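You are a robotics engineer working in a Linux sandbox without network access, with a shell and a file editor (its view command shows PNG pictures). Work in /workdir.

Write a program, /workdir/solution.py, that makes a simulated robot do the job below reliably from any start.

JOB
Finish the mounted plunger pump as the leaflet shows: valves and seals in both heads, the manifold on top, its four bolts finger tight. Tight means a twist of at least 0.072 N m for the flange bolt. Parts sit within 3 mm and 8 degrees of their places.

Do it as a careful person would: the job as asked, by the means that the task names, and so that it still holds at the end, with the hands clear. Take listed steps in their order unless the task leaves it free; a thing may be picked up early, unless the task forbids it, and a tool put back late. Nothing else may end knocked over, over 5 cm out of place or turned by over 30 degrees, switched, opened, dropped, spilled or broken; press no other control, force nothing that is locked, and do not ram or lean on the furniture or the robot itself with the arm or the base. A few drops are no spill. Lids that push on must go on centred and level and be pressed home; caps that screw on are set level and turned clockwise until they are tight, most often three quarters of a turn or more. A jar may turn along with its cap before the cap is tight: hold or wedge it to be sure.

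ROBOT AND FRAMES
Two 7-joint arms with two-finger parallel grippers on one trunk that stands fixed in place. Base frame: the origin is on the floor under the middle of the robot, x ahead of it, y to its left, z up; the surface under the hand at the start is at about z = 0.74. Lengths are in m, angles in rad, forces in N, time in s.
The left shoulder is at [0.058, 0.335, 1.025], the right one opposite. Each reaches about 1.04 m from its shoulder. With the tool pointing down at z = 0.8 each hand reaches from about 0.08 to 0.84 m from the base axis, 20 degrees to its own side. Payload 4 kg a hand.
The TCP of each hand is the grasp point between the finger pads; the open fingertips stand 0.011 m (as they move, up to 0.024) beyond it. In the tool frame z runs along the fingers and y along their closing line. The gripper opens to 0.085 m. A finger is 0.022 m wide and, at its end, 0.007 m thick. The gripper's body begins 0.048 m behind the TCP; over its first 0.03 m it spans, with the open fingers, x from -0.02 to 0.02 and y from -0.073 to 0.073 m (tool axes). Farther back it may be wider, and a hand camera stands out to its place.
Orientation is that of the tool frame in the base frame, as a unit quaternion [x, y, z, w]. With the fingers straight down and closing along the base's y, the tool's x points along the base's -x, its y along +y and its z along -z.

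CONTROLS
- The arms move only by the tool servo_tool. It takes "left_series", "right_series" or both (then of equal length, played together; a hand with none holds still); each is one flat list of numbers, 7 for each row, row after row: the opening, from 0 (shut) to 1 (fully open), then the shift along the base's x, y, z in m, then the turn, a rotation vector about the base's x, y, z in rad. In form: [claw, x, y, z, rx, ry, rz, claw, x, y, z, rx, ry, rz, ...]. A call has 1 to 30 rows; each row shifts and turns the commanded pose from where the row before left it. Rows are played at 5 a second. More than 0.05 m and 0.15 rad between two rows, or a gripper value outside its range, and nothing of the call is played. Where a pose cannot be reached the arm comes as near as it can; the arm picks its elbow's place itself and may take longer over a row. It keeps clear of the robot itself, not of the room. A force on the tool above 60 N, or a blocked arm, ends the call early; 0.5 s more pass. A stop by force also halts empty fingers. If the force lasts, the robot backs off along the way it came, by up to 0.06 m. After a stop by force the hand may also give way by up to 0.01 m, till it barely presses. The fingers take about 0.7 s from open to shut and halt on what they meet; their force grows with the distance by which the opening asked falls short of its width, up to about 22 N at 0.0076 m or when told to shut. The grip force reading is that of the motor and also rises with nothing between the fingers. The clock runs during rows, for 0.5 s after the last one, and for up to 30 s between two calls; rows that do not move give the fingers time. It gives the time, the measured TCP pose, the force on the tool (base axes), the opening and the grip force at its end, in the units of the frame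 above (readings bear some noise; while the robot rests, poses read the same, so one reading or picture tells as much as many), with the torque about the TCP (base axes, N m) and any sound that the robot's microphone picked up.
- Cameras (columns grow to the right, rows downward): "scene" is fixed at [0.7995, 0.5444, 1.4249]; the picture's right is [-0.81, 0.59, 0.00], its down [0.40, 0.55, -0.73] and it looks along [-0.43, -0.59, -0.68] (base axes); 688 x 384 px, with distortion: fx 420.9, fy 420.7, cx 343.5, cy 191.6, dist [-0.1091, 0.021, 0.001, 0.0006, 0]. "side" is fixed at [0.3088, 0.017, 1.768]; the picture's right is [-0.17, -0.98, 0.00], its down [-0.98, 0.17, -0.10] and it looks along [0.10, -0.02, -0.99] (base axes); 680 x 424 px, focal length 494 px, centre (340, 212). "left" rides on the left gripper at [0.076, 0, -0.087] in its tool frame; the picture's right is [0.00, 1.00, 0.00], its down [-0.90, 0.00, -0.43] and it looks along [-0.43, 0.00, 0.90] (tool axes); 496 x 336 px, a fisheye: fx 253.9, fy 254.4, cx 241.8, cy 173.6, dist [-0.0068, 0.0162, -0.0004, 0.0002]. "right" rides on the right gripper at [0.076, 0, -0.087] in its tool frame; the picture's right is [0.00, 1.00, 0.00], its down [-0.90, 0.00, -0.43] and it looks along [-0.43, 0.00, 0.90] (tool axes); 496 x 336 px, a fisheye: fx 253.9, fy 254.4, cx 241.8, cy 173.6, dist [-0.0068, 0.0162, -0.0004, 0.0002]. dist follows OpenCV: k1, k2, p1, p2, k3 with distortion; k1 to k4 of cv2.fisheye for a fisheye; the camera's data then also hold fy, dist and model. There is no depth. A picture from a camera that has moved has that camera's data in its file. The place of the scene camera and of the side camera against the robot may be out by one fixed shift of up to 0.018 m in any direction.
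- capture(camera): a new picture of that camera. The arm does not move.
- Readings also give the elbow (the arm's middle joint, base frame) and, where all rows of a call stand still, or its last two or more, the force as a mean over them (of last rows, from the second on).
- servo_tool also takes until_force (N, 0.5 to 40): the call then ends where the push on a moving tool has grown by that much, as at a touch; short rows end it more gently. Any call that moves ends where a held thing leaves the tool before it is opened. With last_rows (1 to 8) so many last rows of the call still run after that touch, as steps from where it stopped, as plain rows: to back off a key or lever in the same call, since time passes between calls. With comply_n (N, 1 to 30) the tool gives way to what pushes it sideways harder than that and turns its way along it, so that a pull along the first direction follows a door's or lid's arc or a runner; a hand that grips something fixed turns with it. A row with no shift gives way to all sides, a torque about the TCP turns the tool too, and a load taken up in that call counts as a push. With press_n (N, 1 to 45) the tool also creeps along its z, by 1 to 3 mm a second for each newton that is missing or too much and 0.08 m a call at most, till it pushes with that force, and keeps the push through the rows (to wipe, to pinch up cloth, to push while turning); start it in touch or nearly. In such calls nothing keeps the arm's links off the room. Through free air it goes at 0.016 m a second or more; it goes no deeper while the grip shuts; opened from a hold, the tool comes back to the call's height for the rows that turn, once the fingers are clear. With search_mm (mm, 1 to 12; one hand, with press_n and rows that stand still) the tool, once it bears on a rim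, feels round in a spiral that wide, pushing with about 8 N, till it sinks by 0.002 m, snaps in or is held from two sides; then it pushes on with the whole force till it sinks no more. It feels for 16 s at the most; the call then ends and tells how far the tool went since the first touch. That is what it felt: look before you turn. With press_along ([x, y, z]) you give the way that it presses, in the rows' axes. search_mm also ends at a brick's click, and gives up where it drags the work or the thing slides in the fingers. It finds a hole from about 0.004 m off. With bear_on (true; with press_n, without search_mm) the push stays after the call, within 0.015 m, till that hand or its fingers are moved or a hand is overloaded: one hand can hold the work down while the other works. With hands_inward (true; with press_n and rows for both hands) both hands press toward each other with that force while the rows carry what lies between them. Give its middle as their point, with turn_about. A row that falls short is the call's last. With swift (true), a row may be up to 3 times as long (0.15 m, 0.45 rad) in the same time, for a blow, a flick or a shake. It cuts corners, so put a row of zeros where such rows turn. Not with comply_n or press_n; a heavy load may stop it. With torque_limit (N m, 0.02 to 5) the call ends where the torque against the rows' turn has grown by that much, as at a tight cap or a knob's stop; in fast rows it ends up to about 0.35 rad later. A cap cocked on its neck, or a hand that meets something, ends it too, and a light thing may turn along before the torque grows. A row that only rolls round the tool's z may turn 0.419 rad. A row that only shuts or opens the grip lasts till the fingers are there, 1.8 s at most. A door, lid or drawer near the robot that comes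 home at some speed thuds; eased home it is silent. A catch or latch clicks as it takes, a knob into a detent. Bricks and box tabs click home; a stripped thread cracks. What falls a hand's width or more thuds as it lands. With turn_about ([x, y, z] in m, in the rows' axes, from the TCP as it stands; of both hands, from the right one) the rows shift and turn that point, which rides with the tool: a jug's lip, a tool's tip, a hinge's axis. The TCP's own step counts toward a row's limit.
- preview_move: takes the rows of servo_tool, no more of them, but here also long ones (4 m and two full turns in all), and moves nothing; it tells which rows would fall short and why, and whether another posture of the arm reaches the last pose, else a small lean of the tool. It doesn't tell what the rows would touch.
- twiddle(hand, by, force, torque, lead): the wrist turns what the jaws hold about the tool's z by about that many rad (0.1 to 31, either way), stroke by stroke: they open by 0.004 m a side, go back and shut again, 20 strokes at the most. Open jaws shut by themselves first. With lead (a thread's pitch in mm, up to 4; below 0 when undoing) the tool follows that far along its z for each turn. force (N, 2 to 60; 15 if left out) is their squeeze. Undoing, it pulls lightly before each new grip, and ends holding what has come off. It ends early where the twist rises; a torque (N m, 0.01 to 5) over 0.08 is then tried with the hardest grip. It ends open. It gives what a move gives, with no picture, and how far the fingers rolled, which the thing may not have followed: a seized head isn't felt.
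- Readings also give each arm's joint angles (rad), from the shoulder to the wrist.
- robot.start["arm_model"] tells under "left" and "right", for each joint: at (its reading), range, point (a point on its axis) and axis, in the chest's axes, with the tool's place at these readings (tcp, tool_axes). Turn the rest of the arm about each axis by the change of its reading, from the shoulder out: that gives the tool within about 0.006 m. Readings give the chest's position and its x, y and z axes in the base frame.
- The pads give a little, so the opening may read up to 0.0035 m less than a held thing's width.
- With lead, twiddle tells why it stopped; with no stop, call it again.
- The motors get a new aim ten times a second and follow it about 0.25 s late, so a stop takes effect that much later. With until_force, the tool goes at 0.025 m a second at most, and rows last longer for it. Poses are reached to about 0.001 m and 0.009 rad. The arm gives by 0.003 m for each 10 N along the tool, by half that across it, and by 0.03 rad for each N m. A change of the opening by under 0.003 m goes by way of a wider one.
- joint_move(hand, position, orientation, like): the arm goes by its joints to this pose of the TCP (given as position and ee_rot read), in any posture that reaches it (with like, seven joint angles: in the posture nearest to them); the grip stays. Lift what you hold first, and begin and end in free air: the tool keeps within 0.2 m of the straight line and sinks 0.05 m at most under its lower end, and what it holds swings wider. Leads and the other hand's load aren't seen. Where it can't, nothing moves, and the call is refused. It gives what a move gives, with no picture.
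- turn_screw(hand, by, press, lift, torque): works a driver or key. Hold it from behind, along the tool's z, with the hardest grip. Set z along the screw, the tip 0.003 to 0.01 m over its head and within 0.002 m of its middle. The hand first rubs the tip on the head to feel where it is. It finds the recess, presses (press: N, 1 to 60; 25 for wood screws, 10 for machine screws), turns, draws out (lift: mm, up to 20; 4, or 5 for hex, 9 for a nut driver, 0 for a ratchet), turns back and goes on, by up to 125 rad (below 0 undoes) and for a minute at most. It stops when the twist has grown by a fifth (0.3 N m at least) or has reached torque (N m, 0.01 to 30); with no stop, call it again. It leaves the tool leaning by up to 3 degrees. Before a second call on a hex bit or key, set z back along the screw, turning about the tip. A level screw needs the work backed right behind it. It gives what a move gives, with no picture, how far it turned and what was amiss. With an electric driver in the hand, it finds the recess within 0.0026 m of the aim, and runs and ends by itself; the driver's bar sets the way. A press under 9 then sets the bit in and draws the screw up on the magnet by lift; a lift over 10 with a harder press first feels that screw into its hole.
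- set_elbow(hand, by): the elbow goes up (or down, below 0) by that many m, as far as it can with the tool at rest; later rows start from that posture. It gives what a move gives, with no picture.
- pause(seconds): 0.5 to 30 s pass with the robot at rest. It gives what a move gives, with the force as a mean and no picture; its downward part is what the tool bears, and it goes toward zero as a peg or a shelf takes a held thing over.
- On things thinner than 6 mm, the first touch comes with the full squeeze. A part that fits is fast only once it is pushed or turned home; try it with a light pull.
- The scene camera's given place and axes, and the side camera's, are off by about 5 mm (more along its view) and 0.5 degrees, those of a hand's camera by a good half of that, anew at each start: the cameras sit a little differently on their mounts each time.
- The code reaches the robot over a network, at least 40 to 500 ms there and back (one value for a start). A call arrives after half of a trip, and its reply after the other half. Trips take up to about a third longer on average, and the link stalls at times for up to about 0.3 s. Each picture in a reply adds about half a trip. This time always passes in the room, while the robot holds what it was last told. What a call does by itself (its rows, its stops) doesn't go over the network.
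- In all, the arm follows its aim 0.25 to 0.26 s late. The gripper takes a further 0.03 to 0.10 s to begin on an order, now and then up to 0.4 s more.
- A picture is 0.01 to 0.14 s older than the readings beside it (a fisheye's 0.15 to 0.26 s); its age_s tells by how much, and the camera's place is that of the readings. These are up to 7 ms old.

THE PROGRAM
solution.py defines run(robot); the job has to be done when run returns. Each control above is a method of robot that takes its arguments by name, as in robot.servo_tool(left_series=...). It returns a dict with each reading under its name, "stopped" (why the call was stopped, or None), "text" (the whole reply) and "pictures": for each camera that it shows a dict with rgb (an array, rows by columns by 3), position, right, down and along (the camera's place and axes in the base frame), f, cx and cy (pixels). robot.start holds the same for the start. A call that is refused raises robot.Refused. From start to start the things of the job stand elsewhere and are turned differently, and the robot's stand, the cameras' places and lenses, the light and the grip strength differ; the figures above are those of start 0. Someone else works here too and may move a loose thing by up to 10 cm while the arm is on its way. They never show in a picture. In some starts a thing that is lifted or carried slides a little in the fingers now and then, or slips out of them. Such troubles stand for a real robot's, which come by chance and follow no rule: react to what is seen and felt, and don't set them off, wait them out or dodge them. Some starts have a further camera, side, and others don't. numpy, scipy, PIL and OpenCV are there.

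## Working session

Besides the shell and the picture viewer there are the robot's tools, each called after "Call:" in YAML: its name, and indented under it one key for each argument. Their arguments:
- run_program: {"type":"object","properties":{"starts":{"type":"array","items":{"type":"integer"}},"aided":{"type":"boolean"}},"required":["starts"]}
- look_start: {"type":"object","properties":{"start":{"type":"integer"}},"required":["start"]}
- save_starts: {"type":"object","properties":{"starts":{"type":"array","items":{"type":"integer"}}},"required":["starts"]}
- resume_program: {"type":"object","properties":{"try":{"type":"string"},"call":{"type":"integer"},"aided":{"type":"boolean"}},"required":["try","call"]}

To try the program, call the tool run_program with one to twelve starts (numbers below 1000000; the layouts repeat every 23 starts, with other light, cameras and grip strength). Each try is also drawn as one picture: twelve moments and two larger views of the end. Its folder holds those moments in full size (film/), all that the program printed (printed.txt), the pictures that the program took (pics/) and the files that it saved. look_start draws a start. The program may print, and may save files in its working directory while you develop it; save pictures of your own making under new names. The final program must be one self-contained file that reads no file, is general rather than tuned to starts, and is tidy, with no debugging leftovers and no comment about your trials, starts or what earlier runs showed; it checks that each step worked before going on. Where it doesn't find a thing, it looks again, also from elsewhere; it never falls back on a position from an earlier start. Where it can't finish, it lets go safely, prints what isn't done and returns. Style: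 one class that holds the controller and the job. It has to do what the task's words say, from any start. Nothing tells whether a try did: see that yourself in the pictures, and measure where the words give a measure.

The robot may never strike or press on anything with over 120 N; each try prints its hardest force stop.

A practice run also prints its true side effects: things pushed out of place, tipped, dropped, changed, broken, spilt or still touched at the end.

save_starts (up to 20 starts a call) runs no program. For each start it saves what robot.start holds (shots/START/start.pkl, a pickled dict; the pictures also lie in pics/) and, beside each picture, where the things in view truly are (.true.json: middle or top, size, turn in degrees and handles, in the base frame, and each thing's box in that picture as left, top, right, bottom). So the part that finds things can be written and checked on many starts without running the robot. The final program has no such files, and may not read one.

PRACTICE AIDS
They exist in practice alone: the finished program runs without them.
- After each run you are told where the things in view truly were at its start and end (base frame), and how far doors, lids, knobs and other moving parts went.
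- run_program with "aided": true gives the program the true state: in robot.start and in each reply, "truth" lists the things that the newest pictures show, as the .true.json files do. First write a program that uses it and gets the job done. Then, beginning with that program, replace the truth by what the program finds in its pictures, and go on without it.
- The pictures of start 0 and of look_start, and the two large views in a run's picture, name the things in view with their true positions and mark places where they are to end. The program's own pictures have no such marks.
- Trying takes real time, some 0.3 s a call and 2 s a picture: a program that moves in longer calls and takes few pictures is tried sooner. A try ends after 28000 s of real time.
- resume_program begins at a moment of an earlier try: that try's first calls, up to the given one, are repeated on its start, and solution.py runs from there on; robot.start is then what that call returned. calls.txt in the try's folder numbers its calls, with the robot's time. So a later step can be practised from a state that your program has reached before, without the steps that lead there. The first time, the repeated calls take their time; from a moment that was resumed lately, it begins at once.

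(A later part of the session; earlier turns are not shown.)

```bash
cd /workdir && python3 lv.py 029_start488 950 1020 bolt | grep -v capture | cut -c1-250; grep -A9 "\[  942" runs/029_start488/out.txt | cut -c1-150;  python3 lv.py 029_start499 935 1000 bolt | grep -v capture | cut -c1-250; grep -A9 "\[  925" runs/029_start499/out.txt | cut -c1-150; for s in runs/029_*; do grep -A4 "#plan fallen_bolt .* t\(0.663\|-0.908\)" $s/out.txt | grep -E "#plan|#at|#insert|#search" | sed -E 's/.*#plan.*(t[-0-9.]+) t.*/\n\1/; s/ +/ /g; s/^\[[ 0-9.]*\]//' | cut -c1-50| tr '\n' ' ' | sed 's/  t/\nt/g'; done
```

```text
427 952.1 move<glide<travel<hover<pi r n9 [ 444.7 -442.2  811.3] [ 90.6 -52.1] w27.9 g0 F[ 0.2 -0.5  0.2] T[ 1. -3.  1.]  || flang [ 444 -454  745] y0 t85
429 956.1 move<feel<pick<carry<put_a r n14 [ 443.2 -443.6  750.1] [ 89.7 -51.9] w27.9 g0 F[ 0.1 -0.1  0.1] T[ 0. -3.  0.]  || flang [ 444 -454  745] y0 t85
430 957.5 still<set_opening<pick<car r n1 [ 443.  -443.7  750.3] [ 89.6 -51.8] w15.5 g32 F[0.4 0.9 0.1] T[-1.  3.  2.]  || flang [ 444 -454  746] y1 t86
431 963.0 move<glide<travel<lower<_d r n23 [ 478.4 -280.4  833.3] [90.1 32.9] w15.5 g32 F[ 1.5 -0.6 -0.7] T[2. 1. 1.]  || flang [ 479 -277  822] y0 t2
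432 965.5 move<feel<lower<_dropping< r n13 [ 478.7 -281.   800.1] [90.1 32.9] w14.8 g32 F[ 0.3  0.2 -0.1] T[-1.  2.  2.] in row 9 (right hand): the force on the tool changed b || flang [ 479 -278  789] y0 t3
433 982.6 still<search<insert<carry< r n3 [ 479.  -279.6  790.3] [89.1 33.2] w14.8 g32 F[-0.1  0.3  0.6] T[ 6. -2.  0.] in row 3 (right hand): it sank and bears again, or is  || flang [ 479 -281  781] y-1 t17
434 984.9 move<glide<travel<lower<_d r n7 [ 479.2 -280.4  832.6] [90.1 33.2] w14.8 g32 F[-0.6  0.2 -0.2] T[ 0. -2.  0.]  || flang [ 479 -282  823] y0 t18
435 987.5 move<feel<lower<_dropping< r n13 [ 479.  -279.8  798.3] [90.1 33.2] w14.8 g32 F[-0.4 -0.2  0.8] T[ 1. -2.  3.] in row 9 (right hand): the force on the tool changed b || flang [ 479 -281  789] y0 t18
436 997.4 still<search<insert<carry< r n3 [ 479.6 -277.5  789. ] [90.  33.4] w14.8 g32 F[-0.6  0.6  0.7] T[2. 0. 1.] in row 3 (right hand): it sank and bears again, or is  || flang [ 480 -283  782] y2 t34
437 999.7 move<glide<travel<lower<_d r n7 [ 477.6 -279.8  832.9] [89.9 32.8] w14.8 g32 F[-1.2 -0.6 -0.5] T[-2.  1.  0.]  || flang [ 478 -285  826] y2 t34
438 1002.6 move<feel<lower<_dropping< r n13 [ 478.1 -280.4  793.3] [90.1 33.1] w14.8 g32 F[ 0.4 -0.5 -1.2] T[ 2. -3.  3.] in row 11 (right hand): the force on the tool changed  || flang [ 478 -286  786] y2 t37
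439 1008.8 still<search<insert<carry< r n3 [ 476.7 -279.9  785.9] [90.1 33.1] w13.1 g32 F[ 0.8 -0.3  1.3] T[4. 1. 0.] in row 3 (right hand): it sank and bears again, or is  || flang [ 477 -286  780] y20 t49
440 1011.0 move<glide<travel<lower<_d r n7 [ 478.7 -280.1  834.1] [90.1 33.1] w13.1 g32 F[-0.3  0.5 -0.7] T[ 0. -2.  0.]  || flang [ 479 -287  828] y20 t49
441 1014.2 move<feel<lower<_dropping< r n13 [ 479.1 -279.5  787.4] [90.1 33.1] w13.1 g32 F[ 0.2 -0.1  0.3] T[ 4. -3. -2.] in row 12 (right hand): the force on the tool changed  || flang [ 479 -287  783] y18 t54
442 1015.5 still<set_opening<put_down r n1 [ 478.4 -279.9  787.6] [90.1 33.1] w20.1 g0 F[ 0.4  1.  -0.2] T[-1.  1.  4.]  || flang [ 483 -239  745] y-3 t85
443 1018.7 move<glide<travel<park<ove r n12 [ 349.4 -450.6  978.4] [130.6  -0.1] w20.1 g0 F[0.1 0.3 0.3] T[3. 2. 0.]  || drill [ 449 -319  754] y-103 t0
[  942.6] #located fallen bolt (array([ 0.4441, -0.443 ,  0.753 ,  4.7124]), array([0., 0., 0.]), 'fallen bolt')
[  942.6] #plan fallen_bolt 5.06 [ 0.444 -0.443  0.751 -4.712 -0.908] right t-0.908 t3.142 o0.000 d0.002 w0.014 s0.000 o0.028 c4.977
[  957.5] #at pick [-1.1 -0.7 -0.2 -7.6  3. ] 0.0155
[  965.5] #insert [-0.1 -0.6 22.8  1.9 -2.3]
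[  982.6] #search [  0.2   0.8  13.  -16.5   3.6] ): it sank and bears again, or is held from two sides; the com
[  987.5] #insert [ 0.2  0.6 21.   1.4  3.6]
[  997.4] #search [ 0.8  2.9 11.6 -0.5  6.3] ): it sank and bears again, or is held from two sides; the com
[ 1002.6] #insert [-0.7  0.  16.   1.   2.2]
[ 1008.8] #search [-2.1  0.5  8.6  1.   2.2] ): it sank and bears again, or is held from two sides; the com
[ 1008.8] Trouble: the flange bolt does not go in.
[ 1050.1] # block [ 0.4479 -0.3203  0.768  -0.2094] 0.83
409 935.4 move<glide<travel<hover<pi r n9 [401.3 -89.4 811. ] [-105.   -52.1] w28.0 g0 F[ 0.8 -0.1 -0.1] T[0. 0. 0.]  || flang [405 -77 745] y-26 t85
411 939.0 move<feel<pick<carry<put_a r n14 [402.  -88.4 751.1] [-104.9  -52.4] w28.0 g0 F[-0.1 -0.6  0.3] T[-3.  1.  3.]  || flang [405 -77 745] y-26 t85
412 940.0 still<set_opening<pick<car r n1 [401.9 -88.4 751.2] [-104.8  -52. ] w15.0 g27 F[-1.  -0.3  0. ] T[-2. -2. -1.]  || flang [405 -77 746] y-24 t86
413 945.5 move<glide<travel<lower<_d r n24 [ 431.4 -220.1  835.3] [-90.3  32.9] w15.0 g27 F[-0.2  0.2 -0.1] T[-1. -3.  0.]  || flang [ 432 -225  823] y-61 t1
414 947.9 move<feel<lower<_dropping< r n13 [ 431.6 -219.6  801.3] [-90.3  32.9] w15.0 g28 F[-0.1  0.3  0.1] T[ 4.  5. -1.] in row 9 (right hand): the force on the tool changed b || flang [ 432 -223  789] y-61 t3
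415 963.1 still<search<insert<carry< r n3 [ 433.3 -224.1  789.6] [-90.2  33.8] w15.2 g26 F[0.  1.  0.8] T[-6.  0. -1.] in row 3 (right hand): it sank and bears again, or is  || flang [ 433 -225  779] y-60 t13
416 965.3 move<glide<travel<lower<_d r n7 [ 433.4 -219.6  833.2] [-90.1  32.8] w15.2 g27 F[ 0.8 -0.4 -0.5] T[ 1. -5.  0.]  || flang [ 433 -220  822] y-60 t14
417 967.6 move<feel<lower<_dropping< r n12 [ 431.2 -221.4  799.6] [-89.7  32.9] w15.2 g27 F[-0.7 -0.8  0.2] T[ 6. -1.  3.] in row 9 (right hand): the force on the tool changed b || flang [ 431 -222  789] y-59 t15
418 975.3 still<search<insert<carry< r n3 [ 434.6 -221.4  790.9] [-89.7  32.9] w14.8 g27 F[-0.1 -0.3  0.9] T[-9. -1.  2.] in row 3 (right hand): it sank and bears again, or is  || flang [ 434 -221  781] y-58 t18
419 977.5 move<glide<travel<lower<_d r n7 [ 432.1 -222.8  835.1] [-90.3  32.8] w14.8 g27 F[ 0.2 -0.1 -0.3] T[-3. -2.  1.]  || flang [ 432 -222  825] y-59 t18
420 980.3 move<feel<lower<_dropping< r n13 [ 432.9 -221.5  791.5] [-89.7  33.4] w14.8 g26 F[-0.3  0.5 -0.2] T[1. 1. 4.] in row 12 (right hand): the force on the tool changed  || flang [ 433 -221  781] y-58 t18
421 989.6 still<search<insert<carry< r n3 [ 429.  -220.7  783.4] [-90.   33.9] w14.8 g27 F[0.5 0.5 1.5] T[-6.  0.  1.] in row 3 (right hand): it sank and bears again, or is  || flang [ 429 -223  773] y-59 t7
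422 991.6 move<glide<travel<lower<_d r n7 [ 431.6 -220.8  835.5] [-89.8  33. ] w14.8 g27 F[ 0.9 -0.2  0. ] T[1. 0. 0.]  || flang [ 431 -223  825] y-59 t8
423 994.0 move<feel<lower<_dropping< r n13 [ 431.5 -220.6  799.9] [-89.8  33. ] w14.8 g26 F[-0.3  0.3  1.3] T[-1.  0.  2.] in row 9 (right hand): the force on the tool changed b || flang [ 431 -223  789] y-59 t9
424 995.0 still<set_opening<put_down r n1 [ 431.5 -220.6  799.9] [-89.8  33. ] w21.5 g0 F[-0.2  1.1  1.1] T[-1. -2. -2.]  || drill [ 452 -246  754] y-93 t0
425 998.5 move<glide<travel<park<ove r n13 [ 350.3 -449.5  979.6] [-90.1  -0.2] w21.5 g0 F[ 0.8 -0.2  0.3] T[ 0.  0. -1.]  || drill [ 452 -246  754] y-93 t0
[  925.7] #located fallen bolt (array([ 0.4022, -0.0881,  0.753 ,  1.309 ]), array([-1.,  0.,  0.]), 'fallen bolt')
[  925.7] #plan fallen_bolt 5.11 [ 0.402 -0.088  0.751 -1.833 -0.908] right t-0.908 t3.142 o0.000 d0.002 w0.014 s0.000 o0.028 c4.977
[  940.0] #at pick [-0.2 -0.3  0.7  2.9 -0.1] 0.015
[  947.9] #insert [ 0.2  1.7 22.9 -5.  -0.9]
[  963.1] #search [ 1.9 -2.9 11.2 -2.8 13.9] ): it sank and bears again, or is held from two sides; the com
[  967.6] #insert [-0.2 -0.1 21.2  5.  -0.9]
[  975.3] #search [ 3.2 -0.1 12.5  5.  -0.9] ): it sank and bears again, or is held from two sides; the com
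[  980.3] #insert [ 1.5 -0.2 13.1  4.9  6.3]
[  989.6] #search [-2.4  0.6  5.  -0.1 16.6] ): it sank and bears again, or is held from two sides; the com
[  989.6] Trouble: the flange bolt does not go in.
[ 1025.2] # block [ 0.4514 -0.2471  0.768  -0.0524] 0.85
 t0.663  #at pick [-1.2 -0.2 -0.6 1.3 -4.6] 0.0153  #insert [ 1.4 0.3 0.1 4.8 -3.5]
t-0.908  #at pick [-0.4 1.3 -1.7 0.2 -2.1] 0.0151  #insert [-1.3 -0.6 0.9 1.5 -2.6]
t0.000
t-0.908  #at pick [-0.1 0.1 1.3 1.9 0.5] 0.0153  #insert [ 0.4 0.7 22.8 2.9 2.2]  #search [-0.3 -0.7 0.9 2.8 4.9] ): it sank and be  t-0.908  #at pick [-0.2 0.3 -0.7 -1.8 -5.2] 0.0154  #insert [ 0. -0.5 2.8 -3.7 1.1]  #search [ -0.1 -3.1 2.1 -18.2 5. ] 
t0.663  #at pick [ 0. -0.9 -0. -4.1 -2.4] 0.0148  #insert [-1.4 -1.5 23.2 -4.2 3.5]  #search [ 0. -1.7 1.2 -5.4 -3.2] ): it sank and b
t-0.908  #at pick [-0. -0.1 1.3 4.4 3.7] 0.0148  #insert [0.3 0.2 3.2 4.1 3.6]  #search [ 3.6 0.3 3.2 -14.4 -2.3] 
t-0.908  #at pick [ 0.3 -0.1 -1. 5.7 -1.4] 0.0148  #insert [-0.2 0.5 1.2 -1.9 0.5]
t0.000  t-0.908  #at pick [-1.1 -0.7 -0.2 -7.6 3. ] 0.0155  #insert [-0.1 -0.6 22.8 1.9 -2.3]  #search [ 0.2 0.8 13. -16.5 3.6] ): it sank and b  #insert [ 0.2 0.6 21. 1.4 3.6]
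t0.663  #at pick [ 0.6 -0.8 -0.9 -0.7 9.7] 0.0153  #insert [ 0.4 -0.7 0.5 -0.1 -5.7]
t0.000
t-0.908  #at pick [ 0.4 0. -0.9 -0.6 1.7] 0.0147  #insert [ 0.9 -0.4 1.4 2.6 -4.5]
t0.000  t0.663  #at pick [ 0.9 -1.8 -0.4 -1.8 -5.8] 0.0152  #insert [ 0.1 -1. -0.4 0.4 -1.4]
t-0.140  t-0.908  #at pick [-0.4 -0.2 -0.8 -3.1 0.1] 0.0151  #insert [-0. 0.4 -0.1 -1. 8.4]
t0.000
t-0.908  #at pick [-0.3 -0.6 -0.2 -2.6 -3.4] 0.0151  #insert [-0.4 -0.2 1.7 0.7 -1. ]
t0.000  t-0.908  #at pick [-0.2 -0.3 0.7 2.9 -0.1] 0.015  #insert [ 0.2 1.7 22.9 -5. -0.9]  #search [ 1.9 -2.9 11.2 -2.8 13.9] ): it sank and  #insert [-0.2 -0.1 21.2 5. -0.9]
t-0.908  #at pick [-0.1 2.4 -1. -1.3 -0.1] 0.0153  #insert [ 0.9 0.4 1.9 -0.4 1.8]
t0.000  t0.663  #at pick [-0.7 0.7 -1. -0.3 1.7] 0.0148  #insert [-0.7 0.9 -0.6 2.7 0.9]
t-0.140 
```

```bash
cd /workdir && ls && wc -l vis.py parts.py geo.py job.py hook.py && cat mk.sh
```

```text
base.py
cal.py
cal004.pkl
cal007.pkl
core.py
det0.txt
det1.txt
dev.py
drop.py
drop2.py
dump.py
dump.txt
e1.py
e2.py
e3.py
e4.py
e5.py
e6.py
e7.py
ed.py
ex1.py
ex2.py
ex3.py
ex4.py
f0.txt
f1.txt
fake.py
final.py
fit2.py
geo.py
geo_old.py
hook.py
inj3.py
job.py
job_old.py
jv.py
land.py
lay.py
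lv.py
mk.py
mk.sh
mont.py
ov.sh
ov2.sh
ov3.sh
parts.py
pics
pm.py
pm2.py
pm3.py
runs
shots
slips.py
solution.py
sp.py
start0
strip.py
t.py
t1.py
t10.py
t11.py
t12.py
t13.py
t14.py
t15.py
t16.py
t17.py
t18.py
t19.py
t2.py
t20.py
t21.py
t22.py
t23.py
t24.py
t25.py
t26.py
t27.py
t28.py
t29.py
t3.py
t30.py
t31.py
t32.py
t33.py
t34.py
t35.py
t36.py
t37.py
t38.py
t39.py
t4.py
t40.py
t41.py
t42.py
t43.py
t44.py
t45.py
t46.py
t47.py
t5.py
t6.py
t7.py
t8.py
t9.py
v1
v2
v3
v4
v5
vis.py
  373 vis.py
  214 parts.py
  612 geo.py
  722 job.py
   38 hook.py
 1959 total
cd /workdir; cat vis.py parts.py geo.py job.py > core.py; cat core.py hook.py > solution.py; python3 -c "import core"
```

```bash
cd /workdir && sed -n 1,520p job.py
```

```text
# ---------------------------------------------------------------- the job

HEADS = (-HEAD_OFFSET, HEAD_OFFSET)
STEPS = [*((kind, 0, y) for kind in ("blue", "white", "seal") for y in HEADS), ("manifold", 0, 0),
         *(("bolt", x, y) for y in HEADS for x in (HOLE_OFFSET, -HOLE_OFFSET))]
NAMES = {"blue": "blue suction valve", "white": "white delivery valve", "seal": "port seal",
         "manifold": "manifold", "bolt": "flange bolt", "block": "bolt block"}
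NAMES.update({kind: f"{kind.split()[0]} {NAMES[upright(kind)]}" for kind in SIZES if kind not in NAMES})
WORK_CENTRE, WORK_HALF = (0.55, 0.0), (0.32, 0.7)
INNER_STATIONS = [(0.5, 0.33, -0.11), (0.36, 0.33, -0.11), (0.36, 0.11, -0.33),
                  (0.5, 0.11, -0.33), (0.64, 0.11, -0.33), (0.64, 0.33, -0.11)]
OUTER_STATIONS = [(0.58, 0.52, -0.52), (0.45, 0.55, -0.55), (0.32, 0.55, -0.55)]
POSTURE = [0.0, 0.25, 0.0, 1.5, 0.0, 1.4, 2.55]
ATTEMPTS = 6
OUT_OF_REACH = 11.0
# The cost of a grip above which room is made first, and the cost of moving a thing out of the way.
AWKWARD = {"manifold": 4.0, "bolt": 4.5, "blue": 8.0, "white": 8.0, "seal": 8.0}
BOTHER = {"manifold": 5.0, "bolt": 2.0, "blue": 3.0, "white": 3.0}


class PumpJob:
    """Finishes the plunger pump with the two hands and their cameras."""

    def __init__(self, robot):
        self.robot = robot
        self.state = dict(robot.start)
        self.opening = dict.fromkeys(SIDE, STROKE)
        self.lag = dict.fromkeys(SIDE, np.zeros(3))
        self.aim_known = True
        self.mounts = dict.fromkeys(SIDE, np.zeros(6))
        self.active = "right"
        self.held = None
        self.pump = None
        self.unsure = True
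        self.measured = False
        self.fixed = [Record(kind="trunk", pose=np.array([0, 0, TABLE, 0]))]
        self.loose = []
        self.doubtful = []
        self.missed = []
        self.fitted = []
        self.tight = []

    # ---- moving

    def call(self, control, **arguments):
        try:
            reply = getattr(self.robot, control)(**arguments)
        except self.robot.Refused as refusal:
            raise RuntimeError(f"{control} was refused: {refusal}") from refusal
        self.state.update(reply)
        if reply.get("stopped"):
            self.lag = dict.fromkeys(SIDE, np.zeros(3))
        return reply

    def pose(self, hand):
        axes = Rotation.from_quat(self.state[f"{hand}_ee_rot"]).as_matrix()
        pose = np.r_[self.state[f"{hand}_position"] + TIP * axes[:, 2],
                     np.arctan2(-axes[0, 1], axes[1, 1]), np.arctan2(-axes[2, 0], -axes[2, 2])]
        wrist = wrist_offset(hand, pose)
        middle = np.arctan2(wrist[1], wrist[0]) + 2.8 * SIDE[hand]
        pose[3] = middle + wrapped(pose[3] - middle)
        return pose

    def hands(self):
        return {hand: self.pose(hand) for hand in SIDE}

    def rows(self, hand, path):
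        """Rows for servo_tool. They count from the last aim, which the measured pose misses by the lag."""
        axes = tool_axes(path)
        points = np.vstack([self.state[f"{hand}_position"] + self.lag[hand], path[:, :3] - TIP * axes[..., 2]])
        turns = Rotation.concatenate([Rotation.from_quat(self.state[f"{hand}_ee_rot"]), Rotation.from_matrix(axes)])
        return np.c_[np.full(len(path), self.opening[hand] / STROKE), np.diff(points, axis=0),
                     (turns[1:] * turns[:-1].inv()).as_rotvec()]

    def move(self, stops, step=0.04, **options):
        """Take each hand along straight lines through its stops. Returns why it ended early, or None."""
        while any(len(ahead) for ahead in stops.values()):
            paths = {hand: np.vstack(between([self.pose(hand), *ahead], step, 0.135))
                     for hand, ahead in stops.items() if len(ahead)}
            count = min(max(map(len, paths.values())), 30)
            played = {hand: path[np.minimum(np.arange(count), len(path) - 1)] for hand, path in paths.items()}
            series = {f"{hand}_series": self.rows(hand, path).ravel().tolist() for hand, path in played.items()}
            stopped = self.call("servo_tool", **series, **options)["stopped"]
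            if stopped:
                return stopped
            for hand, path in played.items():
                self.lag[hand] = 0.75 * self.aim_known * np.clip((path[-1] - self.pose(hand))[:3], -0.004, 0.004)
            self.aim_known = True
            stops = {hand: path[30:] for hand, path in paths.items()}
        return None

    def glide(self, stops):
        """Move through free air, coming to rest at each stop, and check that the hands arrive."""
        for _ in range(2):
            stopped = self.move({hand: np.repeat(ahead, 3, axis=0) for hand, ahead in stops.items()})
            if stopped:
                raise RuntimeError(f"a move ended early ({stopped})")
            stops = {hand: ahead[-1:] for hand, ahead in stops.items()
                     if np.linalg.norm((self.pose(hand) - ahead[-1])[:3]) > 0.008}
        if stops:
            raise RuntimeError("a hand did not arrive")

    def feel(self, goal, force):
        """Go slowly to goal or till the hand meets that force. Returns how far short of goal it ends."""
        way = (goal - self.pose(self.active))[:3]
        self.move({self.active: [goal, goal]}, step=0.005, until_force=force)
        return (goal - self.pose(self.active))[:3] @ way / (np.linalg.norm(way) + 1e-9)

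    def still(self, rows, **options):
        row = [self.opening[self.active] / STROKE, 0, 0, 0, 0, 0, 0]
        return self.call("servo_tool", **{f"{self.active}_series": row * rows}, **options)

    def search(self, millimetres):
        """Press down and feel round for a hole. A search that runs out leaves the hand's aim astray."""
        self.aim_known = bool(self.still(3, press_n=4, search_mm=millimetres, press_along=[0, 0, -1])["stopped"])

    def width(self):
        return self.state[f"{self.active}_grip_width"]

    def set_opening(self, opening):
        self.opening[self.active] = opening
        self.still(1)

    def roll(self, opening, by, **options):
        """Set the opening, then turn the upright hand by that yaw. Returns why it ended early, or None."""
        self.opening[self.active] = opening
        count = int(abs(by) / 0.4) + 1
        rows = np.zeros((count + 1, 7))
        rows[:, 0], rows[1:, 4:] = opening / STROKE, -by / count * tool_axes(self.pose(self.active))[:, 2]
        return self.call("servo_tool", **{f"{self.active}_series": rows.ravel().tolist()}, **options)["stopped"]

    def maps(self, *left_out):
        things = [thing for thing in self.fixed + self.loose + self.fitted
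                  if not any(thing is other for other in left_out)]
        return {**height_maps(things), "missed": self.missed}

    def body(self, hand):
        """Points on a hand and on what it holds."""
        points = gripper_points(round(max(self.opening[hand], self.state[f"{hand}_grip_width"]), 3))
        if self.held and hand == self.held.grip.hand:
            return np.vstack([points, load_points(self.held.thing.kind, self.held.grip)])
        return points

    def above(self, hand, pose, maps):
        """The lowest pose over this one from which the hand may travel."""
        return raised(pose, lift_needed(maps, pose, self.body(hand))[0])

    def route(self, hand, goal, maps):
        here = self.pose(hand)
        start = self.above(hand, here, maps)
        stops = find_route(hand, start, goal, self.body(hand), maps)
        return stops if stops is None or start[2] == here[2] else [start, *stops]

    def take_over(self, hand):
        """Make this the working hand, with the other one out of its way."""
        if hand != self.active:
            self.park()
            self.active = hand

    def travel(self, goal, maps):
        stops = self.route(self.active, goal, maps)
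        if stops is None:
            raise RuntimeError(f"the {self.active} hand finds no free way")
        self.glide({self.active: stops or [goal]})

    def hover(self, hand, opening, pose):
        """Bring the hand over a pose, at that opening."""
        self.take_over(hand)
        maps = self.maps()
        if abs(opening - self.opening[hand]) > 0.001:
            self.glide({hand: [self.above(hand, self.pose(hand), maps)]})
        self.opening[hand] = opening
        self.travel(self.above(hand, pose, maps), maps)

    def parking(self, hand):
        side = SIDE[hand]
        return np.array([0.35, 0.45 * side, 0.98, side * np.clip(side * self.pose(hand)[3], 0.9, 4), 0])

    def park(self):
        self.travel(self.parking(self.active), self.maps())

    def unfold(self, hand):
        """Bring an arm into the posture that its reach is reckoned for."""
        axes = tool_axes(np.array([0, 0, 0, 0.6 * SIDE[hand], 0]))
        self.call("joint_move", hand=hand, position=[0.45, 0.33 * SIDE[hand], 1.08],
                  orientation=Rotation.from_matrix(axes).as_quat().tolist(), like=POSTURE)
        self.lag[hand] = np.zeros(3)

    def untwist(self):
        """Unfold the working arm if its wrist has flipped over, as it may when the hand leans far outward."""
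        if abs(self.state[f"{self.active}_joint angles"][4]) > 1.6:
            self.park()
            self.unfold(self.active)

    # ---- looking

    def capture(self, hand):
        picture = self.call("capture", camera=hand)["pictures"][hand]
        return make_view(picture, hand, self.state[f"{hand}_grip_width"])

    def mounted(self, views):
        return [remounted(view, self.mounts[view.hand]) for view in views]

    def look(self, hand, point, yaw=None, earlier=(), farther=0.0, maps=None):
        """A picture of the point, taken near that yaw if possible and from elsewhere than the earlier ones."""
        self.take_over(hand)
        maps, near = maps or self.maps(), self.pose(hand)
        near[3:] = near[3] if yaw is None else yaw, 0
        poses = look_poses(hand, point[:3], maps, self.body(hand), near, [view.eye for view in earlier], farther)
        for pose, _ in zip(poses, range(6)):
            if self.route(hand, pose, maps) is not None:
                self.travel(pose, maps)
                return self.capture(hand)
        raise RuntimeError(f"the {hand} hand finds no place to look from")

    def overview(self, stations):
        """Pictures from high above; a station gives x and the y of the left and of the right hand."""
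        self.park()
        views = []
        for x, *sideways in stations:
            goals = {}
            for hand, y in zip(SIDE, sideways):
                self.opening[hand] = 0.034
                bearing = np.arctan2(y - SHOULDER[hand][1], x - SHOULDER[hand][0])
                goals[hand] = [np.array([x, y, 1.026, SIDE[hand] * max(SIDE[hand] * bearing + 0.15, 0), 0])]
            self.move(goals)
            self.move(goals)
            views += [self.capture(hand) for hand in SIDE]
        self.glide({hand: [self.parking(hand)] for hand in SIDE})
        return views

    def on_pump(self, x, y, height=0.0):
        return self.pump.pose + np.r_[turned([x, y, height], self.pump.pose[3]), 0]

    def find_pump(self, views):
        """Find the pump and the leaflet in the overview; returns whether the pump was there."""
        pose, score = max((find_flange_pair([view for view in views if view.hand == hand], HEAD_OUTLINE,
                                            (*WORK_CENTRE, FLANGE), WORK_HALF) for hand in SIDE), key=lambda f: f[1])
        print('#pump', pose.round(4), round(score, 2))
        if score < 0.22:
            return False
        pose, self.mounts, _ = calibrate(views, pose)
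        self.pump = Record(kind="pump", pose=right_way_round(self.mounted(views), pose, (*HOSE_END, -0.027), 0.0115))
        self.fixed[1:] = [self.pump, Record(kind="edges", pose=self.on_pump(0, 0, KERB - FLANGE))]
        pose, score = find_leaflet(self.mounted(views), (*WORK_CENTRE, TABLE), WORK_HALF)
        print('#leaflet', pose.round(4), round(score, 2))
        if score > 0.4:
            self.fixed.append(Record(kind="leaflet", pose=pose))
        return True

    def measure_pump(self, views):
        """Find the pump, then look at its heads from near, turning each hand, to fix its pose and the cameras'."""
        if not self.find_pump(views) and not self.find_pump(views + self.overview(OUTER_STATIONS)):
            raise RuntimeError("the pump was not found")
        close = []
        for hand, head in zip(SIDE, sorted(flange_middles(self.pump.pose), key=lambda head: -head[1])):
            for yaw in (0.5, 1.8, 3.1, 3.1, 1.8):
                earlier = [view for view in close[-2:] if view.hand == hand]
                close.append(self.look(hand, head, SIDE[hand] * yaw, earlier))
        self.pump.pose, self.mounts, found = calibrate(views + close, self.pump.pose)
        print('#pump', self.pump.pose.round(4), [(m * 1000).round(1) for m in self.mounts.values()], (found[-10:] * 100).astype(int))
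        self.measured = np.median(found[len(views):].reshape(len(SIDE), -1), axis=1).min() > 0.5
        if not self.measured:
            raise RuntimeError("the pictures of the pump do not agree")
        return close

    def spare(self, kind):
        """The loose things of a kind, in any posture."""
        return [thing for thing in self.loose if upright(thing.kind) == kind]

    def wanted(self, kind):
        """How many parts of a kind are still to be fitted."""
        return sum(step[0] == kind for step in STEPS[len(self.fitted):])

    def read_table(self, views):
        """List the loose things that the views show; returns whether all that is still needed is surely among them."""
        views, centre, half = self.mounted(views), self.on_pump(-0.02, 0)[:2], (0.29, 0.6)
        large, seen = [], []
        for kind, outline, top, yaws in (("block", BLOCK_OUTLINE, BLOCK_TOP, np.radians(np.arange(-45, 45, 3))),
                                         ("dish", arc(0.083, 120), TABLE + 0.013, [0.0])):
            pose, score = find_outline(views, outline, (*centre, top), half, yaws)
            print('#', kind, pose.round(4), round(score, 2))
            if score > 0.3:
                large.append(Record(kind=kind, pose=pose))
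        if self.wanted("manifold"):
            pose, score = find_flange_pair(views, MANIFOLD_OUTLINE, (*centre, TABLE + MANIFOLD.rest), half)
            print('#manifold', pose.round(4), round(score, 2))
            if score > 0.22:
                large.append(Record(kind="manifold", pose=right_way_round(views, pose, (0, KNOB, 0.024), 0.0158)))
        maps = height_maps(self.fixed + self.fitted + large)
        self.doubtful = list(PARTS)
        for tried in (slice(1), slice(1, None)):
            for kind in self.doubtful:
                for posture, top in postures(kind, TABLE + 0.001)[tried]:
                    seen += find_parts(views, posture, top, centre, half, maps)
            self.loose = large + choose_parts(seen, {kind: self.wanted(kind) for kind in PARTS})
            print('#parts', *[f'{p.kind} {p.pose[:2].round(3)} {p.score:.2f}' for p in self.loose[len(large):]])
            self.doubtful = [kind for kind in PARTS
                             if sum(part.score > 0.5 for part in self.spare(kind)) < self.wanted(kind)]
        if self.wanted("manifold") and not self.spare("manifold"):
            self.doubtful.append("manifold")
        return not self.doubtful

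    def survey(self):
        """Find everything on the table, looking from more places as long as something is missing."""
        views = self.overview(INNER_STATIONS)
        if not self.measured:
            views += self.measure_pump(views)
        if self.read_table(views):
            return
        views += self.overview(OUTER_STATIONS)
        if self.read_table(views):
            return
        for side in (-1, 1):
            for x, y in ((0.07, 0.08), (0, 0.18), (-0.06, 0.12), (-0.13, 0.07)):
                spot = self.on_pump(x, side * y, -0.07)
                views.append(self.look(nearer_hand(spot), spot, farther=0.08))
        self.read_table(views)

    def locate(self, hand, thing, yaw=None):
        """Look at a thing on the table from near, from more places if need be, and correct its pose and posture."""
        if thing.pose[2] > LOOSE_TOP:
            return
        maps, views = self.maps(thing), []
        for last in (False, False, True):
            if thing.kind == "manifold":
                for end in flange_middles(thing.pose):
                    views.append(self.look(hand, end, yaw, views[-2:-1], farther=0.03))
                found = locate_manifold(self.mounted(views), thing.pose, 0.0003)
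            else:
                for _ in range(1 if views else 2):
                    views.append(self.look(hand, thing.pose, yaw, views, maps=maps))
                found = (locate_block(self.mounted(views), thing.pose) if thing.kind == "block"
                         else locate_part(self.mounted(views), thing, maps))
            print('#located', thing.kind, None if found is None else (found.pose.round(4), ((found.pose - thing.pose)[:3] * 1000).round(1), found.kind))
            if found and (last or found.kind not in ASKEW):
                thing.kind, thing.pose = found.kind, found.pose
                return
        raise RuntimeError(f"the {NAMES[thing.kind]} is not where it was")

    # ---- handling

    def plan(self, things, seats):
        """The cheapest way to take one of the things to one of the seats."""
        plans = []
        for thing in things:
            maps = self.maps(thing)
            plans += [plan_carry(thing, seat, maps, self.hands()) for seat in seats]
        return min(plans, key=lambda plan: plan.cost)

    def prepared(self, thing, planner):
        """What the planner makes of a thing once the hand that is to take it has looked at it from near."""
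        plan = planner()
        if plan.cost < np.inf:
            self.locate(plan.grip.hand, thing, plan.pose[3])
        else:
            self.locate(nearer_hand(thing.pose), thing)
        return planner()

    def pick(self, plan):
        """Take the planned grip, and note where on the thing the fingers came to lie."""
        thing = plan.thing
        if plan.cost == np.inf:
            raise RuntimeError(f"the {NAMES[thing.kind]} cannot be reached")
        grip = plan.grip
        print('#plan', thing.kind.replace(' ', '_'), round(plan.cost, 2), plan.pose.round(3), *[v if isinstance(v, str) else f'{k[0]}{float(v):.3f}' for k, v in vars(grip).items()])
        self.hover(grip.hand, grip.opening, plan.entry)
        if not is_still_there(*self.mounted([self.capture(grip.hand)]), thing, self.maps(thing)):
            raise RuntimeError(f"the {NAMES[thing.kind]} has been moved")
        sideways = not np.allclose(plan.entry, plan.pose)
        arrived = self.feel(plan.entry, 4) < 0.004 and (not sideways or self.feel(plan.pose, 10) < 0.003)
        if arrived:
            self.set_opening(0.0)
        print('#at pick', ((self.pose(grip.hand) - plan.pose) * 1000).round(1), self.width())
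        if not (arrived and self.holds(thing.kind, grip.width)):
            self.missed.append(plan.pose)
            self.set_opening(grip.opening)
            if sideways:
                self.feel(np.r_[plan.entry[:2], self.pose(grip.hand)[2:]], 15)
            raise RuntimeError(f"the {NAMES[thing.kind]} is not between the fingers")
        pose = self.pose(grip.hand)
        grip.offset, _, height = turned(pose[:3] - thing.pose[:3], -pose[3])
        grip.depth = -height
        self.loose = [other for other in self.loose if other is not thing]
        self.held = plan

    def holds(self, kind, widest):
        return (SHANK if kind == "fallen bolt" else SIZES[kind].width) - 0.003 < self.width() < widest + 0.004

    def release(self):
        self.set_opening(self.held.grip.width + 0.006)
        self.held = None

    def lower(self, seat):
        """Carry the held thing over a seat and lower it till it meets something; returns the pose aimed at."""
        grip, maps = self.held.grip, self.maps()
        poses, costs = seat_poses(seat, grip, maps)
        costs = np.where(reach_slack(grip.hand, poses) > 0, np.minimum(costs, 20), np.inf)
        goal = poses[np.argmin(costs + effort(self.pose(grip.hand), poses))]
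        self.travel(self.above(grip.hand, goal, maps), maps)
        if self.holds(seat.kind, grip.width):
            self.feel(goal, 4)
        if not self.holds(seat.kind, grip.width):
            raise RuntimeError(f"the {NAMES[seat.kind]} slipped out of the fingers")
        return goal

    def insert(self, seat):
        """Put the held thing into its seat, feeling for it where the thing comes down on the rim."""
        home, caught = (0.0014, 0.0065) if seat.kind == "manifold" else (0.0025, 0.004)
        for millimetres in (3, 6, 10):
            goal = self.lower(seat)
            print('#insert', ((self.pose(self.active) - goal) * 1000).round(1))
            if self.pose(self.active)[2] > goal[2] + home:
                self.search(millimetres)
                print('#search', ((self.pose(self.active) - goal) * 1000).round(1), (self.state['stopped'] or '')[28:90])
            if self.pose(self.active)[2] < goal[2] + caught:
                if seat.kind == "bolt":
                    seat.pose[3] = goal[3] - np.pi / 2 + np.pi / 6 * (self.width() > 0.0142)
                self.release()
                return
        raise RuntimeError(f"the {NAMES[seat.kind]} does not go in")

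    def carry(self, plan):
        """Take a thing to its seat as planned, tipping it on the way if the seat is for another posture."""
        thing, seat = plan.thing, plan.seat
        self.pick(plan)
        if thing.kind != seat.kind:
            plan.grip = tipped(thing.kind, plan.grip)
            thing.kind, thing.pose = seat.kind, seat.pose
        if seat.floor > TABLE:
            self.insert(seat)
        else:
            self.lower(seat)
            self.release()

    def put_down(self):
        """Free the hand after a mishap: what it still holds goes back where it came from."""
        if self.held and self.holds(self.held.thing.kind, self.held.grip.width):
            thing = self.held.thing
            self.lower(Record(kind=thing.kind, pose=thing.pose, floor=TABLE))
            self.loose.append(thing)
        self.held = None
        if self.opening[self.active] == 0:
            self.set_opening(min(self.width() + 0.007, STROKE))

    def slide(self, thing):
        """Draw a thing out of a tight spot without lifting it."""
        plan = self.prepared(thing, lambda: plan_slide(thing, self.maps(thing), self.hands()))
        self.pick(plan)
        start = self.pose(self.active)
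        self.feel(start + (*plan.shift[:2], 0.0007, 0, 0), 15)
        thing.pose = thing.pose + (*(self.pose(self.active) - start)[:2], 0, 0)
        print('#slid', plan.shift, thing.pose)
        self.release()
        self.loose.append(thing)
        self.untwist()

    def places(self, thing, kind, avoid=()):
        """Seats at which a thing can wait as that kind.

        A bolt stands in one of the block's empty holes, or lies on the way there; others rest on bare table nearby.
        """
        if kind != "bolt":
            ends = [thing, *(self.spare("block") if kind == "fallen bolt" else [])]
            return free_places(thing, kind, np.mean([end.pose[:2] for end in ends], 0), self.maps(thing), avoid)
        holes = [np.r_[block.pose[:2] + turned(hole, block.pose[3]), BLOCK_TOP + 0.02, 0]
                 for block in self.spare("block") for hole in BLOCK_HOLES]
        return [Record(kind="bolt", pose=hole, floor=BLOCK_TOP) for hole in holes
                if all(np.linalg.norm((bolt.pose - hole)[:2]) > 0.01 for bolt in self.spare("bolt"))]

    def put_away(self, thing, kind, avoid=()):
        """Move a thing to where it waits as that kind, easy to take and clear of the points to avoid."""
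        for block in self.spare("block") if kind == "bolt" else []:
            self.locate(nearer_hand(block.pose), block)
        places = self.places(thing, kind, avoid)
        if not places:
            raise RuntimeError(f"there is no place to put the {NAMES[thing.kind]}")
        plan = self.prepared(thing, lambda: self.plan([thing], places))
        self.carry(plan)
        thing.pose = plan.seat.pose
        self.loose.append(thing)
        self.untwist()

    def recover(self, part):
        """Take a dropped part one step on: tip it toward upright or, if the hand has no room to, lay it out afresh."""
        kind = TIPPED.get(part.kind)
        if kind and any(self.plan([part], [place]).cost < OUT_OF_REACH for place in self.places(part, kind)):
            self.put_away(part, kind)
            return
        lifting = self.plan([part], [part])
        if lifting.cost < OUT_OF_REACH or not self.make_room(lifting):
            self.put_away(part, part.kind)

    def make_room(self, plan):
        """Ease an awkward grip by moving other things away or sliding the thing aside; returns whether it did."""
        def easiest(gone):
            maps = self.maps(thing, *gone)
            return min(plan_carry(thing, plan.seat, maps, self.hands()), plan_slide(thing, maps, self.hands()),
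                       key=lambda way: way.cost)

        thing = plan.thing
        movable = [other for other in self.loose if other is not thing and other.kind in BOTHER
                   and other.pose[2] < TABLE + 0.045 and gap_between(thing, other) < 0.12
                   and self.plan([other], [other]).cost < np.inf]
        gone, best = movable, easiest(movable)
        for other in sorted(movable, key=lambda other: -BOTHER[other.kind]):
            fewer = [each for each in gone if each is not other]
            trial = easiest(fewer)
            if trial.cost <= best.cost + BOTHER[other.kind]:
                gone, best = fewer, trial
        print('#room', round(plan.cost, 1), round(best.cost, 1), [other.kind for other in gone], hasattr(best, "shift"))
        if best.cost + sum(BOTHER[other.kind] for other in gone) >= plan.cost:
            return False
        for other in gone:
            self.put_away(other, other.kind, low_points(best))
        if hasattr(best, "shift"):
            self.slide(thing)
        return True
```

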